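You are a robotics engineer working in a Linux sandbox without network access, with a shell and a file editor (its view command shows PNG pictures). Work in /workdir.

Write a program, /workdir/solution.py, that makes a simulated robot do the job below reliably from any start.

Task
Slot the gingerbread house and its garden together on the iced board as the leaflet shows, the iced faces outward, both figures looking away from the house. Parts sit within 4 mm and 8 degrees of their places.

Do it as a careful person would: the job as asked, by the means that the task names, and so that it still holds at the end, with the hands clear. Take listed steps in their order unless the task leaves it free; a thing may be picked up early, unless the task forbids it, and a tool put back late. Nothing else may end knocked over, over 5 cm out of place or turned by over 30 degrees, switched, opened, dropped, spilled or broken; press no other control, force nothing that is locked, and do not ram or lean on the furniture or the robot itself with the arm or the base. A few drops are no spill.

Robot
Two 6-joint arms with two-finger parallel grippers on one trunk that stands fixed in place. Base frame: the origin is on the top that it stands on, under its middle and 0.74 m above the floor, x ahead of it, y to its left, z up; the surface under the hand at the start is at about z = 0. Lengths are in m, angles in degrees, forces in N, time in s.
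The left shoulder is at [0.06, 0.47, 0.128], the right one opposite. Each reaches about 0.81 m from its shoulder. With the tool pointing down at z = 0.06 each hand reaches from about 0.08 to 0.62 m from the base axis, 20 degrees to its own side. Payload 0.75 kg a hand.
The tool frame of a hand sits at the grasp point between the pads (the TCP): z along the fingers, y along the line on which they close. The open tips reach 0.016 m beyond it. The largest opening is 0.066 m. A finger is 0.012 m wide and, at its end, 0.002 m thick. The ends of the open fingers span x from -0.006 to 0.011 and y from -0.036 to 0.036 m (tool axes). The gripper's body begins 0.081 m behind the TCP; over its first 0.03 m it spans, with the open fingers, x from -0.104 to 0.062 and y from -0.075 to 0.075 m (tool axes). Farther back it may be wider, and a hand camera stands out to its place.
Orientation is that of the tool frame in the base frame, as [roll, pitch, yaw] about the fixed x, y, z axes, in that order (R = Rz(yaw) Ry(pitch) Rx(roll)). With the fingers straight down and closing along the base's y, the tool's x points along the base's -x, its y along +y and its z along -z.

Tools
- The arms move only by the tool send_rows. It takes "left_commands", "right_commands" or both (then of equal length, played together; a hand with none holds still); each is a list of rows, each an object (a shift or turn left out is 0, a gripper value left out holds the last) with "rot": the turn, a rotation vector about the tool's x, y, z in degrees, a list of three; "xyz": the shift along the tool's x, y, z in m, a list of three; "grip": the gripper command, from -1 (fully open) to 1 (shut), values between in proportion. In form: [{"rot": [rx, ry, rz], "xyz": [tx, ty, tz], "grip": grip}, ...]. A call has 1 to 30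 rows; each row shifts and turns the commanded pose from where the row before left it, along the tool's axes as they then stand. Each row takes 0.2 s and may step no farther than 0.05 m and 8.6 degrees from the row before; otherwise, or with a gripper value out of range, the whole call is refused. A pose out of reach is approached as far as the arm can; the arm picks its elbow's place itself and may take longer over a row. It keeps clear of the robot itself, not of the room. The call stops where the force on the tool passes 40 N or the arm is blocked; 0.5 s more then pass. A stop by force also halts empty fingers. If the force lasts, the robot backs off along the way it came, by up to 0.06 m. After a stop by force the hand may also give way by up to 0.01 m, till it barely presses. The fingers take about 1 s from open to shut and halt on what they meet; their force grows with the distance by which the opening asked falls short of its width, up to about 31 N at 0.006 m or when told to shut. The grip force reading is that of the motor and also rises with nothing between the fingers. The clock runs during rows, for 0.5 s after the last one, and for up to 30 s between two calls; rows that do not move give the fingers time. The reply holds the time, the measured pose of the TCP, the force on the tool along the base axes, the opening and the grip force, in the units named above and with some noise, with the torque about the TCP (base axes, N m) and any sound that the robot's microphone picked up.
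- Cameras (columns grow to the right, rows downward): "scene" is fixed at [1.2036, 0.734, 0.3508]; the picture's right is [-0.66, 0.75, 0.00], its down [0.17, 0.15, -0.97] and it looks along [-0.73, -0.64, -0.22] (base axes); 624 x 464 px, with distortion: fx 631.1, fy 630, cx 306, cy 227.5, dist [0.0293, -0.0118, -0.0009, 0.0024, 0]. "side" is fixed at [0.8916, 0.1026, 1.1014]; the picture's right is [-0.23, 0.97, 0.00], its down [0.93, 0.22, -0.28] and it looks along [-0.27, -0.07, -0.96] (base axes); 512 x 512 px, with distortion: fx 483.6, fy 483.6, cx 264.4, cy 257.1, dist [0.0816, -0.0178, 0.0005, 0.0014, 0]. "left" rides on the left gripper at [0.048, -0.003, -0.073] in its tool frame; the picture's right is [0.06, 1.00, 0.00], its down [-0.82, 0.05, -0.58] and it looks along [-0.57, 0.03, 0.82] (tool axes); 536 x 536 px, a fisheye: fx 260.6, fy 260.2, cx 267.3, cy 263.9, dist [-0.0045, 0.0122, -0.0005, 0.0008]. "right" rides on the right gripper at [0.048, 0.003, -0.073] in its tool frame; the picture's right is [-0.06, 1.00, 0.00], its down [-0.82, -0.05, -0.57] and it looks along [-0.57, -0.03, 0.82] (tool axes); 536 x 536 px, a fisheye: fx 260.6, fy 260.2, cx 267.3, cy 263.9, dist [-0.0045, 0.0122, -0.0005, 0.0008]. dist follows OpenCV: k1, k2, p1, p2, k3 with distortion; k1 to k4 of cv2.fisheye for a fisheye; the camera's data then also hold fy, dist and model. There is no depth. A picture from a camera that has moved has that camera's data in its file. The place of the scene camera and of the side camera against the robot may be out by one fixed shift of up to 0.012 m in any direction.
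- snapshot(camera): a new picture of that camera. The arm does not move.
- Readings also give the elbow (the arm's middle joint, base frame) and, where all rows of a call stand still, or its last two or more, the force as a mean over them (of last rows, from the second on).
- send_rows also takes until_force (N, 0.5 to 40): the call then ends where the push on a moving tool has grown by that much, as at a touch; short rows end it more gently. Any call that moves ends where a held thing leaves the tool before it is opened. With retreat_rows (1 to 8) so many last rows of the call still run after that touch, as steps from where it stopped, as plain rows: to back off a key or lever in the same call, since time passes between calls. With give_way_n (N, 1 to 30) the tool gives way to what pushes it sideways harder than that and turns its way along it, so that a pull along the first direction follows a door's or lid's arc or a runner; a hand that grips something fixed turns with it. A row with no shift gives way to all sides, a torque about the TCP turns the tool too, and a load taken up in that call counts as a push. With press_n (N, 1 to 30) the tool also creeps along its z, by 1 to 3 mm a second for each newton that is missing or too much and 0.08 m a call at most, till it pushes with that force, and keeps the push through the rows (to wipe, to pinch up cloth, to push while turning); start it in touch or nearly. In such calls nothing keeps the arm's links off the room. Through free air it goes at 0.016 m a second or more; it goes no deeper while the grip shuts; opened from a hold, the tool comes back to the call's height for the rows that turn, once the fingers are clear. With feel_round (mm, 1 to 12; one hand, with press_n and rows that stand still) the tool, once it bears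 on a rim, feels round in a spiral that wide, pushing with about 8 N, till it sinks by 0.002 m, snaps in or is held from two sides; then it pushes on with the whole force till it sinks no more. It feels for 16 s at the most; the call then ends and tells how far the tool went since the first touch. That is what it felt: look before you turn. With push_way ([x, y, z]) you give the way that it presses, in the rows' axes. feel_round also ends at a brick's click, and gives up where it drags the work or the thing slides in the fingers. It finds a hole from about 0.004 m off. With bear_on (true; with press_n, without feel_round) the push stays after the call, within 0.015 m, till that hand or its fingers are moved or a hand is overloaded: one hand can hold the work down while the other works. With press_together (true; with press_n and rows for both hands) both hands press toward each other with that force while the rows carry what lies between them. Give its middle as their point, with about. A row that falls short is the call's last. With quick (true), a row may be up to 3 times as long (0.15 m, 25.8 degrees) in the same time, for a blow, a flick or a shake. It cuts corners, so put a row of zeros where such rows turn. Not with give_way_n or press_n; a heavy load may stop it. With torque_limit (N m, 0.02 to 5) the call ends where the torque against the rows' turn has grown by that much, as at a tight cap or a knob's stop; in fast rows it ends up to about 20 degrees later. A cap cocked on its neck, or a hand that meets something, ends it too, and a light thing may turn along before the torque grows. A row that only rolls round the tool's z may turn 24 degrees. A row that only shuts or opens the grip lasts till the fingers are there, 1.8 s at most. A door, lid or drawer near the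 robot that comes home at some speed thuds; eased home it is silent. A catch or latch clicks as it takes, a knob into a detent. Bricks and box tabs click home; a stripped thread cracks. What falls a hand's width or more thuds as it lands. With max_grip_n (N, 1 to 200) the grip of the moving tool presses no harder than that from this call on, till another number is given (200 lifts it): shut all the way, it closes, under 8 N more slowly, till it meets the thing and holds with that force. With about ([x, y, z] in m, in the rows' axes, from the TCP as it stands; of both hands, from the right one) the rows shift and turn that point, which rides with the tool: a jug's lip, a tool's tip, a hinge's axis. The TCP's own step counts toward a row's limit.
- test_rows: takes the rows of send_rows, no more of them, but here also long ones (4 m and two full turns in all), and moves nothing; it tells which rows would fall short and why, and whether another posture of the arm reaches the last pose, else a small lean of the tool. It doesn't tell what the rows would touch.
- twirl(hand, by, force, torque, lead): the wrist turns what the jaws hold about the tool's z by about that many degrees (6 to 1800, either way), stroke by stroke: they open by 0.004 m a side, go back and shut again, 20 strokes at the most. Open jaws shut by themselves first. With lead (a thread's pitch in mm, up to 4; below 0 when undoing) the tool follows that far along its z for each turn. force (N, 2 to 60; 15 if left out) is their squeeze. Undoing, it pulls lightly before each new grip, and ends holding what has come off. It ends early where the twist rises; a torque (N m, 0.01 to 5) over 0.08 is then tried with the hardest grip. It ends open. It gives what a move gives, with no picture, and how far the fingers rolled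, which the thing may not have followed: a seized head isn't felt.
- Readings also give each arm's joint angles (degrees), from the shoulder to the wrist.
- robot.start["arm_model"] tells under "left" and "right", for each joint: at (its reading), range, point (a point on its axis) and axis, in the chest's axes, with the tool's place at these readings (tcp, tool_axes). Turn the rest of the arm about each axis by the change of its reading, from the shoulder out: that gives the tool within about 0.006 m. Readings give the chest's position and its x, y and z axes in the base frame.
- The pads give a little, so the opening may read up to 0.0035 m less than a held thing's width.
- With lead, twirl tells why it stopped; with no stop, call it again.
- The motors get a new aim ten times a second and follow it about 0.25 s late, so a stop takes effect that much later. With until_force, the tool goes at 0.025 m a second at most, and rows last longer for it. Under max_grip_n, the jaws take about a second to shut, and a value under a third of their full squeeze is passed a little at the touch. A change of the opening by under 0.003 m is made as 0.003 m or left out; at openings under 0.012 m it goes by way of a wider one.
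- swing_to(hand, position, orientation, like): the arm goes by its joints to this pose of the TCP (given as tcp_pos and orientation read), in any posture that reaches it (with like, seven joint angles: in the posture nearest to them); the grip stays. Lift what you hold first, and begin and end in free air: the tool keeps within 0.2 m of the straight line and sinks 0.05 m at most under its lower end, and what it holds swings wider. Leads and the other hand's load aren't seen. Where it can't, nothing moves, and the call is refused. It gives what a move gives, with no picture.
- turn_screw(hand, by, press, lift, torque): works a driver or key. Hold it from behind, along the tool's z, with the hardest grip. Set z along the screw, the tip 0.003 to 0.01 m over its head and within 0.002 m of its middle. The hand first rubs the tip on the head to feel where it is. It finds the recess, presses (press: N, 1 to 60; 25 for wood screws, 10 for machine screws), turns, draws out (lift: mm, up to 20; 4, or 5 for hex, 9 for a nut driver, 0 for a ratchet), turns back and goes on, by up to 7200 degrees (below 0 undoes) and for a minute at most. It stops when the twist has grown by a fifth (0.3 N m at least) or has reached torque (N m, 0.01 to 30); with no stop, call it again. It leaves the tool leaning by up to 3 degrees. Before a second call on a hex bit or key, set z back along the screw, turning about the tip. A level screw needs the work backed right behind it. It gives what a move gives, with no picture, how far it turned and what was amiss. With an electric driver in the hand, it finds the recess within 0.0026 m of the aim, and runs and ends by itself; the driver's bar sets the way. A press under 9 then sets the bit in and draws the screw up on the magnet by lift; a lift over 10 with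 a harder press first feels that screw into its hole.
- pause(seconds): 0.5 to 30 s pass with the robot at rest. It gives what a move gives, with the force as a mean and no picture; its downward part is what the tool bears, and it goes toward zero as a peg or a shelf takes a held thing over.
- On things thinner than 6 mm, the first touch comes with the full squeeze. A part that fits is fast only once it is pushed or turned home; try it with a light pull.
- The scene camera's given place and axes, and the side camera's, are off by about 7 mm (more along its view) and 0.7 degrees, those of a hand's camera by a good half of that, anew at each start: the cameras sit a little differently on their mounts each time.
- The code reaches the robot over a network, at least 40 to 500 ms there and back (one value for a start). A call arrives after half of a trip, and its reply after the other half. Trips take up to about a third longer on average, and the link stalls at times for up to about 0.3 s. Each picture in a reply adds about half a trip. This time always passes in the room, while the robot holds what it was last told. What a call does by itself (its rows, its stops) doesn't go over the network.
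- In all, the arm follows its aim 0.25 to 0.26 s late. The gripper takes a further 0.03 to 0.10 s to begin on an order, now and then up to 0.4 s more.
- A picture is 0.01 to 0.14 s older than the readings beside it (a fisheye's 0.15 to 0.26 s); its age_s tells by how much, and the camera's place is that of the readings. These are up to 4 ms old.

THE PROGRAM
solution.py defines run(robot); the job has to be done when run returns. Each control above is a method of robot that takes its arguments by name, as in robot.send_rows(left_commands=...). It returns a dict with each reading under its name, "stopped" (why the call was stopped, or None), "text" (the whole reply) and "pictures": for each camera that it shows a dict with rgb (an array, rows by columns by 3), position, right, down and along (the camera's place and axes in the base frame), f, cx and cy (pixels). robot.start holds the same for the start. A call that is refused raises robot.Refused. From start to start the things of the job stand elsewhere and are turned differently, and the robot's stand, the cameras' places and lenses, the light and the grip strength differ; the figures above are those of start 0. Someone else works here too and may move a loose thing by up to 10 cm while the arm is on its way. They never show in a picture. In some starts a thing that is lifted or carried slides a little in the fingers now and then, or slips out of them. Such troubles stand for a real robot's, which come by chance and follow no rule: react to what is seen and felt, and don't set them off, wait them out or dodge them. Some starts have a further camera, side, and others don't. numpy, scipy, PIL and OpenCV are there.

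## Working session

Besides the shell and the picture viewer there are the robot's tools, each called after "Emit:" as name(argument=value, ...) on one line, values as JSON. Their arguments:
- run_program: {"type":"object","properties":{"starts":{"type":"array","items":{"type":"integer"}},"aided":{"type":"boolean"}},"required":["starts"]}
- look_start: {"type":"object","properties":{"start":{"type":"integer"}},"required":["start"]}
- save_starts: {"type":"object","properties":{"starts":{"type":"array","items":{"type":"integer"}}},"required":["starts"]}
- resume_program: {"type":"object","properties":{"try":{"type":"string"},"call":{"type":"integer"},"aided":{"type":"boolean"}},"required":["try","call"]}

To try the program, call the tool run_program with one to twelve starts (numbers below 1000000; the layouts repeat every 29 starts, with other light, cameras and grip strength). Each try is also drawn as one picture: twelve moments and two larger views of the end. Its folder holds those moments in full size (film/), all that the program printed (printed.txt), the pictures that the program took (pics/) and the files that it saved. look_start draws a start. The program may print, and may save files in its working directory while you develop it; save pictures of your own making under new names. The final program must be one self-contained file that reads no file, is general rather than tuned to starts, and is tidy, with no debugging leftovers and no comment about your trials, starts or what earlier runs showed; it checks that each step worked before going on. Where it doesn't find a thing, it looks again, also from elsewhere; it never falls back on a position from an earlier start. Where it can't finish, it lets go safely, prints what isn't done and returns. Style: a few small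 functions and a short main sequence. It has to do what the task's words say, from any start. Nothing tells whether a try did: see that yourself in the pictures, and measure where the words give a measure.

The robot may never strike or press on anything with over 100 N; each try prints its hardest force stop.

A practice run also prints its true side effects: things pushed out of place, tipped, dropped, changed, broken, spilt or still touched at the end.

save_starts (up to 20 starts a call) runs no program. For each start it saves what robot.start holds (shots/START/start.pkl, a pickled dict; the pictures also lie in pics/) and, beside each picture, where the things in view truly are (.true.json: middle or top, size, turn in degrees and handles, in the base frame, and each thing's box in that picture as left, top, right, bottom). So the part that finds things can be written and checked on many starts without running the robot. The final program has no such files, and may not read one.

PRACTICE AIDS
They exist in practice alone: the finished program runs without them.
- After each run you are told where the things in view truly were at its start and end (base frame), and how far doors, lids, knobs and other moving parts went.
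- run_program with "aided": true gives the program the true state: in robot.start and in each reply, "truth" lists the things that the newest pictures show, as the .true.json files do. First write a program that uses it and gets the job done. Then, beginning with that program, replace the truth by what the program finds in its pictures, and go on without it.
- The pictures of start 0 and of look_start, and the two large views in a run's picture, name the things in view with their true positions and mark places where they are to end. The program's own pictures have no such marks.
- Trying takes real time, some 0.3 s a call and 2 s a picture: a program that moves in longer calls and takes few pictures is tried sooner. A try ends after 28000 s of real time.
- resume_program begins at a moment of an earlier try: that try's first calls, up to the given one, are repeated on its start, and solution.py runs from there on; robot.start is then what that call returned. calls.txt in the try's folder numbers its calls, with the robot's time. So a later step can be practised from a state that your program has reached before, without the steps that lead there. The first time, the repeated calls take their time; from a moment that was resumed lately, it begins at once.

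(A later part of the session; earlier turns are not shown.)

```bash
cd /workdir && ls && cat build.sh && wc -l src/*.py
```

```text
__pycache__
an10.py
an15.py
an15b.py
an16.py
an16b.py
an20.py
an8.py
build.sh
cal0.py
core.py
dbg.py
dev.py
ef.py
fake.py
pics
plot.py
runs
shots
sol_house.py
sol_tab.py
solution.py
src
start0
t1.py
t10.py
t2.py
t3.py
t4.py
t5.py
t6.py
t7.py
t8.py
t9.py
vt.py
w
#!/bin/sh
cd /workdir && cat src/p*.py > core.py
  177 src/p1_math.py
  185 src/p2_kit.py
  172 src/p3_belief.py
  290 src/p4_vision.py
  265 src/p5_plan.py
  126 src/p6_arm.py
  219 src/p7_job.py
 1434 total
```

```bash
cd /workdir && cat src/p1_math.py src/p2_kit.py
```

```text
"""Builds the gingerbread house and its garden on the iced board, in the leaflet's order.

The hand cameras match edge models of the kit to their pictures. One Kalman filter holds the pose of
every thing and the errors of both arms, so each picture also calibrates the arm that took it. Every
pick and every fit is planned free of collisions, felt home with a light touch and checked by eye.
"""
import functools

import cv2
import numpy as np
from scipy.spatial.distance import cdist
from scipy.spatial.transform import Rotation

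MM, DEG = 1e-3, np.pi / 180
EX, EY, EZ = np.eye(3)
RNG = np.random.default_rng(0)


class Trouble(Exception):
    """A step did not work out; the caller looks again and retries."""


# ---------------------------------------------------------------- poses

def unit(v):
    return v / (np.linalg.norm(v, axis=-1, keepdims=True) + 1e-12)


def shift(v):
    pose = np.eye(4)
    pose[:3, 3] = v
    return pose


def turn(vector, about=(0, 0, 0)):
    pose = np.eye(4)
    pose[:3, :3] = cv2.Rodrigues(np.asarray(vector, float))[0]
    pose[:3, 3] = about - pose[:3, :3] @ about
    return pose


def at(x=0., y=0., z=0., yaw=0., pitch=0., roll=0.):
    """A pose from millimetres and degrees."""
    return shift(np.array([x, y, z]) * MM) @ turn(EZ * yaw * DEG) @ turn(EY * pitch * DEG) @ turn(EX * roll * DEG)


def aimed(origin, z, y):
    """The frame with this z axis whose y axis lies nearest to the given one."""
    pose, z = shift(origin), unit(z)
    y = unit(y - z * (y @ z))
    pose[:3, :3] = np.c_[np.cross(y, z), y, z]
    return pose


def inverse(pose):
    result = np.eye(4)
    result[:3, :3] = pose[:3, :3].T
    result[:3, 3] = -pose[:3, 3] @ pose[:3, :3]
    return result


def apply(pose, points):
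    return points @ pose[:3, :3].T + pose[:3, 3]


def from_twist(twist):
    return shift(twist[:3]) @ turn(twist[3:])


def to_twist(pose):
    return np.r_[pose[:3, 3], Rotation.from_matrix(pose[:3, :3]).as_rotvec()]


def adjoint(pose):
    result = np.zeros((6, 6))
    result[:3, :3] = result[3:, 3:] = pose[:3, :3]
    result[:3, 3:] = np.cross(pose[:3, 3], pose[:3, :3].T).T
    return result


def gap(a, b):
    """Distance and angle between two poses."""
    twist = to_twist(inverse(a) @ b)
    return np.linalg.norm(twist[:3]), np.linalg.norm(twist[3:])


def blend(a, b, share):
    return a @ from_twist(to_twist(inverse(a) @ b) * share)


def heading(pose):
    return np.arctan2(pose[1, 0], pose[0, 0])


def wrap(angle):
    return (angle + np.pi) % (2 * np.pi) - np.pi


def sigmas(x, y, z, rx, ry, rz):
    """Standard deviations of a pose from millimetres and degrees."""
    return np.array([x * MM, y * MM, z * MM, rx * DEG, ry * DEG, rz * DEG])


# ---------------------------------------------------------------- kinematics

UPPER_ARM, FOREARM, HAND = np.array([0.05955, 0, 0.3]), 0.3, 0.1998
JOINT_AXES = (2, 1, 1, 2, 1, 2)
LOW, HIGH = np.array([[-120, -70, 24, -130, 14, -165], [120, 67, 150, 130, 116, 165]]) * DEG


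def chain(shoulder, q):
    """Tool poses, joint axes and points on these axes for joint angles of shape (..., 6)."""
    frame, axes, frames = np.eye(3), [], []
    for joint, axis in enumerate(JOINT_AXES):
        i, j = (axis + 1) % 3, (axis + 2) % 3
        step = np.zeros(q.shape[:-1] + (3, 3))
        step[..., axis, axis] = 1
        step[..., i, i] = step[..., j, j] = np.cos(q[..., joint])
        step[..., j, i] = np.sin(q[..., joint])
        step[..., i, j] = -step[..., j, i]
        frame = frame @ step
        frames.append(frame)
        axes.append(frame[..., axis])
    elbow = shoulder + frames[1] @ UPPER_ARM
    wrist = elbow + FOREARM * frames[2][..., 2]
    tool = np.zeros(q.shape[:-1] + (4, 4))
    tool[..., :3, :3], tool[..., :3, 3], tool[..., 3, 3] = frame, wrist + HAND * frame[..., 2], 1
    base = shoulder + 0 * elbow
    return tool, np.stack(axes, -2), np.stack([base, base, elbow, wrist, wrist, wrist], -2)


def joint_angles(shoulder, tool):
    """Joint angles, elbow up and wrist bent down, for tool poses (..., 4, 4); NaN out of reach."""
    wrist = tool[..., :3, 3] - HAND * tool[..., :3, 2] - shoulder
    out, up = np.hypot(wrist[..., 0], wrist[..., 1]), wrist[..., 2]
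    upper, crook = np.linalg.norm(UPPER_ARM), np.arctan2(UPPER_ARM[0], UPPER_ARM[2])
    cosine = (out ** 2 + up ** 2 - upper ** 2 - FOREARM ** 2) / (2 * upper * FOREARM)
    bend = np.where(np.abs(cosine) <= 1, np.arccos(np.clip(cosine, -1, 1)), np.nan)
    q = np.zeros(out.shape + (6,))
    q[..., 0] = np.arctan2(wrist[..., 1], wrist[..., 0])
    q[..., 1] = np.arctan2(out, up) - np.arctan2(FOREARM * np.sin(bend), upper + FOREARM * cosine) - crook
    q[..., 2] = bend + crook
    rest = np.swapaxes(chain(shoulder, q)[0][..., :3, :3], -1, -2) @ tool[..., :3, :3]
    q[..., 3] = np.arctan2(rest[..., 1, 2], rest[..., 0, 2])
    q[..., 4] = np.arccos(np.clip(rest[..., 2, 2], -1, 1))
    q[..., 5] = np.arctan2(rest[..., 2, 1], -rest[..., 2, 0])
    return q


def within_limits(q):
    return ((q > LOW) & (q < HIGH)).all(-1)


def gravity_torques(tool, axes, points):
    """What the weight of the links puts on each joint, in N m."""
    masses = ((1.0, (points[1] + points[2]) / 2, 1), (0.9, (points[2] + points[3]) / 2, 2),
              (0.9, apply(tool, np.array([-0.02, 0, -0.1])), 5))
    return sum(9.81 * mass * np.sum(np.cross(EZ, centre - points) * axes, 1) * (np.arange(6) <= last)
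               for mass, centre, last in masses)


def hand_spheres():
    """Rows of x, y, z and radius that fill the shut gripper, and the way each moves as it opens."""
    rows = []
    for depth in (1.3, 4, 7.5, 11.5, 16.5, 22.5, 30, 38, 47, 57, 68, 80):
        radius = min(1 + 0.24 * depth, 15.5)
        low, high = -2 - 0.384 * min(depth, 66) + radius, 8.5 + 0.33 * min(depth, 66) - radius
        for x in np.linspace(low, high, int(np.ceil((high - low) / (1.4 * radius))) + 1):
            rows += [(x, side * radius, 16 - depth, radius, side) for side in (-1, 1)]
    rows += [(x, y, -91, 19, 0) for x in (-14, 18) for y in (-66, -40, -13, 13, 40, 66)]
    rows += [(54, 0, -86, 17, 0), (-80, 0, -116, 35, 0), (-45, 0, -116, 35, 0)]
    rows += [(0, 0, z, 43, 0) for z in (-128, -165, -200)]
    rows = np.array(rows)
    return rows[:, :4] * MM, rows[:, 4]


HAND_SPHERES, JAW_SIDES = hand_spheres()


# ---------------------------------------------------------------- shapes (outlines in mm)

ANY, WOOD, BISCUIT, GREEN, CHOCOLATE, WHITE, SUGAR, RED, YELLOW, DARK = range(10)
FLAT, NOWHERE = at(roll=-90), at(z=-2000)


def box(x0, x1, z0, z1, corner=0.):
    if not corner:
        return np.array([(x0, z0), (x1, z0), (x1, z1), (x0, z1)], float)
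    centres = box(x0 + corner, x1 - corner, z0 + corner, z1 - corner)
    return np.vstack([arc(x, z, corner, 180 + 90 * i, 270 + 90 * i, 4) for i, (x, z) in enumerate(centres)])


def arc(x, z, radius, start, end, count):
    angles = np.linspace(start, end, count) * DEG
    return np.c_[x + radius * np.cos(angles), z + radius * np.sin(angles)]


def disc(x, z, radius):
    return arc(x, z, radius, 0, 337.5, 16)


def mirrored(*pieces):
    """A symmetric outline from its right half, given from the bottom up."""
    half = np.vstack(pieces)
    return np.vstack([half, half[half[:, 0] > 1e-6][::-1] * (-1, 1)])


def tab(half_width):
    return [(half_width - 1.5, -10), (half_width, -8.5), (half_width, 0)]


def dots(colour, radius, *places):
    return [(colour, disc(side * x, z, radius)) for x, z in places for side in ((1, -1) if x else (1,))]


class Slab:
    """Outlines in the x-z plane of a frame, thickened along its y; the -y face may carry patches of colour.

    The first outline runs anticlockwise and holes run clockwise.
    """

    def __init__(self, outlines, colour, thickness=6., patches=(), both=False, rim=None, frame=np.eye(4)):
        self.half, self.colour, self.both, self.frame = thickness * MM / 2, colour, both, frame
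        self.rim = colour if rim is None else rim
        outlines = [ring * MM for ring in outlines]
        patches = [(shade, ring * MM) for shade, ring in patches]
        self.starts = np.vstack(outlines)
        self.sides = np.vstack([np.roll(ring, -1, 0) - ring for ring in outlines])
        low, high = self.starts.min(0), self.starts.max(0)
        self.centre = np.insert((low + high) / 2, 1, 0)
        self.extent = np.insert((high - low) / 2, 1, self.half)
        self.size = (high - low).max()
        self.paint(outlines, patches, low - 12 * MM, high + 12 * MM)
        self.trace(outlines, patches)

    def paint(self, outlines, patches, low, high):
        """Rasters of the colour and of the signed distance from the outline."""
        self.low, self.high, self.cell = low, high, max(0.2 * MM, self.size / 700)
        self.colours = np.zeros(np.ceil((high - low) / self.cell).astype(int)[::-1] + 2, np.uint8)
        for shade, rings in [(self.colour, outlines)] + [(shade, [ring]) for shade, ring in patches]:
            cv2.fillPoly(self.colours, [np.int32((ring - low) / self.cell * 16) for ring in rings], shade, shift=4)
        inside = np.uint8(self.colours > 0)
        self.distances = self.cell * (cv2.distanceTransform(1 - inside, cv2.DIST_L2, 5)
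                                      - cv2.distanceTransform(inside, cv2.DIST_L2, 5))

    def trace(self, outlines, patches):
        """Points on all edges, each with its tangent and the normals of the two faces that meet there."""
        spacing, rows = np.clip(self.size / 50, 1.2 * MM, 4 * MM), []
        for ring, is_patch in [(ring, False) for ring in outlines] + [(ring, True) for _, ring in patches]:
            corners = np.insert(ring, 1, 0, 1)
            sides = np.roll(corners, -1, 0) - corners
            normals = np.cross(EY, unit(sides))
            lengths = np.linalg.norm(sides, axis=1)
            ends = np.cumsum(lengths)
            along = np.arange(spacing / 2, ends[-1], spacing)
            k = np.searchsorted(ends, along)
            points = corners[k] + sides[k] * (1 - (ends[k] - along) / lengths[k])[:, None]
            for face in (-EY,) if is_patch and not self.both else (-EY, EY):
                rows.append(np.stack([points + face * self.half, unit(sides[k]), face + 0 * points,
                                      normals[k] * (not is_patch)], 1))
            before = np.roll(normals, 1, 0)
            convex = (np.sum(before * unit(sides), 1) < -0.02) & (not is_patch)
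            count = int(np.ceil(2 * self.half / spacing))
            for y in (np.arange(count) + 0.5) / count * 2 - 1:
                rows.append(np.stack([corners + EY * y * self.half, EY + 0 * corners, before, normals], 1)[convex])
        self.edges = np.vstack(rows)

    def lookup(self, raster, flat):
        cells = ((np.clip(flat, self.low, self.high) - self.low) / self.cell + 0.5).astype(int)
        return raster[cells[..., 1], cells[..., 0]]

    def distance(self, points):
        """Signed distance of points in the slab's frame."""
        flat = points[..., ::2]
        across = np.maximum(self.lookup(self.distances, flat),
                            np.linalg.norm(np.maximum(np.abs(points - self.centre) - self.extent, 0)[..., ::2], axis=-1)
                            - np.all((flat > self.low) & (flat < self.high), -1))
        through = np.abs(points[..., 1]) - self.half
        return np.where((across > 0) & (through > 0), np.hypot(across, through), np.maximum(across, through))

    def hit(self, origin, rays):
        """Range and colour at which rays from one origin meet the slab; the range is infinite at a miss."""
        ranges, colours = np.full(len(rays), np.inf), np.zeros(len(rays), int)
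        with np.errstate(divide="ignore", invalid="ignore"):
            walls = (self.centre + self.extent * np.array([-1.001, 1.001])[:, None, None] - origin) / rays
            enter, leave = np.maximum(walls.min(0).max(1), 0), walls.max(0).min(1)
            k = np.flatnonzero(enter < leave)
            colour = self.lookup(self.colours, (origin + rays[k] * enter[k, None])[:, ::2])
            on_face = (colour > 0) & (walls.min(0).argmax(1)[k] == 1)
            ranges[k[on_face]] = enter[k[on_face]]
            colours[k[on_face]] = colour[on_face] if self.both or origin[1] < 0 else self.colour
            k = k[~on_face]
            way, start = rays[k][:, None, ::2], self.starts - origin[::2]
            scale = way[..., 0] * self.sides[:, 1] - way[..., 1] * self.sides[:, 0]
            far = (start[:, 0] * self.sides[:, 1] - start[:, 1] * self.sides[:, 0]) / scale
            share = (start[:, 0] * way[..., 1] - start[:, 1] * way[..., 0]) / scale
            met = (share >= 0) & (share <= 1) & (far >= enter[k, None]) & (far <= leave[k, None])
        ranges[k], colours[k] = np.where(met, far, np.inf).min(1, initial=np.inf), self.rim
        return ranges, colours


def gable(doorway, patches):
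    down, out = np.array([np.cos(PITCH * DEG), -np.sin(PITCH * DEG)]), np.array([np.sin(PITCH * DEG), np.cos(PITCH * DEG)])
    peg = [(0, APEX) + down * (ROOF_DROP + s) + out * h
           for s, h in ((10, 0), (10, 9.5), (8.5, 11), (-8.5, 11), (-10, 9.5), (-10, 0))]
    notch = [(36.7, 0), (38.2, 1.5), (38.2, 29), (45.8, 29), (45.8, 1.5), (47.3, 0), (56, 0), (56, 52)]
    return [Slab([mirrored(*doorway, notch, peg, [(0, APEX)])], BISCUIT, patches=patches + dots(YELLOW, 6, (0, 69)))]


PITCH, APEX, ROOF_DROP = 40, 99, 43
BOUGHS = [(26, 0), (26, 3), (12.5, 22), (20.3, 22), (20.3, 23.5), (10.4, 41.3), (15, 41.3)]
BOARD_SLOTS = [(42, 30, 6.8, 41), (0, -12, 17, 6.8), (108, 60, 25, 6.8), (36, -62, 17, 6.8), (95, -90, 31, 6.8)]
SHAPES = {
    "board": [Slab([box(-140, 140, -110, 110, 12)], WHITE, 18, rim=ANY, frame=at(z=-9) @ FLAT, patches=[
        (DARK, box(side * x - a / 2, side * x + a / 2, y - b / 2, y + b / 2))
        for x, y, a, b in BOARD_SLOTS for side in ((1, -1) if x else (1,))] + dots(DARK, 2.3, (108, -25)))],
    "rack": [Slab([box(-110, 110, -140, 140, 10)], WOOD, 20, frame=at(z=-10) @ FLAT)],
    "leaflet": [Slab([box(-215, 215, 0, 303)], WHITE, 3, rim=ANY, frame=at(roll=-30) @ at(y=1.5))],
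    "wall": [Slab([mirrored(tab(20), [(56, 0), (56, 56), (47.3, 56), (45.8, 54.5), (45.8, 28), (38.2, 28),
                                      (38.2, 54.5), (36.7, 56)])], BISCUIT, patches=dots(RED, 3, (8, 8), (24, 8)))],
    "door": [Slab([mirrored(tab(8), [(12, 0)], arc(0, 28, 12, 0, 90, 5))], CHOCOLATE)],
    "door gable": gable([arc(0, 28, 13.5, 90, 0, 5), [(13.5, 0)]], dots(GREEN, 3, (27.5, 20), (27.5, 33.5), (27.5, 47))),
    "window gable": gable([], []),
    "roof": [Slab([box(-62, 62, -42, 42), box(37.5, 46.5, -11.5, 11.5)[::-1], box(-46.5, -37.5, -11.5, 11.5)[::-1]],
                  BISCUIT, patches=dots(YELLOW, 4.3, (55, 0)) + dots(RED, 4, (18, 11), (18, -11))
                  + dots(GREEN, 4, (0, 11), (0, -11)))],
    "chimney": [Slab([mirrored([(0, 10), (12, 0), (15, 0), (15, 30.5)])], BISCUIT, 24),
                Slab([box(-15, 15, 30.5, 34)], SUGAR, 24)],
    "lower tree": [Slab([mirrored(tab(12), BOUGHS, [(9.7, 54), (5.2, 54), (3.7, 52.5), (3.7, 26)])], GREEN)],
    "upper tree": [Slab([mirrored([(3.7, 27), (3.7, 1.5), (5.2, 0)], BOUGHS, [(0, 78)])], GREEN)],
    "lollipop": [Slab([disc(0, 0, 10)], RED, 0.2, both=True), Slab([box(-2, 2, -50, -9)], SUGAR, 0.2, both=True)],
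    "snowman": [Slab([mirrored(tab(8), [(13, 0), (13, 2), (10.5, 2.3)], arc(0, 13, 15, -30, 60, 4),
                               arc(0, 35, 10, -54, 90, 5))], SUGAR, patches=dots(RED, 2, (0, 34)))],
    "man": [Slab([mirrored(tab(8), [(11.5, 0), (7, 17.6), (7, 25)], arc(13.5, 29.5, 4.5, -90, 90, 5), [(4, 35)],
                           arc(0, 42.5, 8.5, -45, 90, 5))], BISCUIT)],
    "fence": [Slab([mirrored(tab(15), [(32, 0), (32, 24), (24, 32), (16, 24), (8, 32), (0, 24)])], BISCUIT)],
}

# Where the parts stand in each rack, whose frame lies at the middle of its top.
RACKS = {
    "right": [("wall", at(-40, -55)), ("wall", at(-40, 0)), ("door", at(70, -110)),
              ("door gable", at(-40, 55, -12)), ("window gable", at(-40, 110, -12)),
              ("lower tree", at(75, -55)), ("lower tree", at(75, 0)),
              ("upper tree", at(75, 55, -12)), ("upper tree", at(75, 110, -12))],
    "left": [("roof", at(-35, 35, 30)), ("roof", at(-35, 100, 30)), ("chimney", at(70, -106)),
             ("snowman", at(0, -110)), ("man", at(-70, -110)), ("fence", at(-50, -40)), ("fence", at(50, -40))],
}
RACK_HOLES = [at(80, 35, 38), at(80, 100, 38)]


def roof_place(side):
    return at(0, 30, APEX, yaw=90 * side) @ at(roll=PITCH - 90) @ at(y=-3, z=-ROOF_DROP)


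# The leaflet's steps: the kind of part and its pose on the board, whose candy path leads along -y.
STEPS = [("wall", at(42, 30, yaw=90)), ("wall", at(-42, 30, yaw=-90)), ("door", at(0, -12)),
         ("door gable", at(0, -12)), ("window gable", at(0, 72, yaw=180)),
         ("roof", roof_place(1)), ("roof", roof_place(-1)), ("chimney", at(0, 30, 96.8)),
         ("lower tree", at(108, 60)), ("lower tree", at(-108, 60)),
         ("upper tree", at(108, 60, yaw=90)), ("upper tree", at(-108, 60, yaw=90)),
         ("lollipop", at(108, -25, 38)), ("lollipop", at(-108, -25, 38)),
         ("snowman", at(36, -62)), ("man", at(-36, -62)), ("fence", at(95, -90)), ("fence", at(-95, -90))]
```

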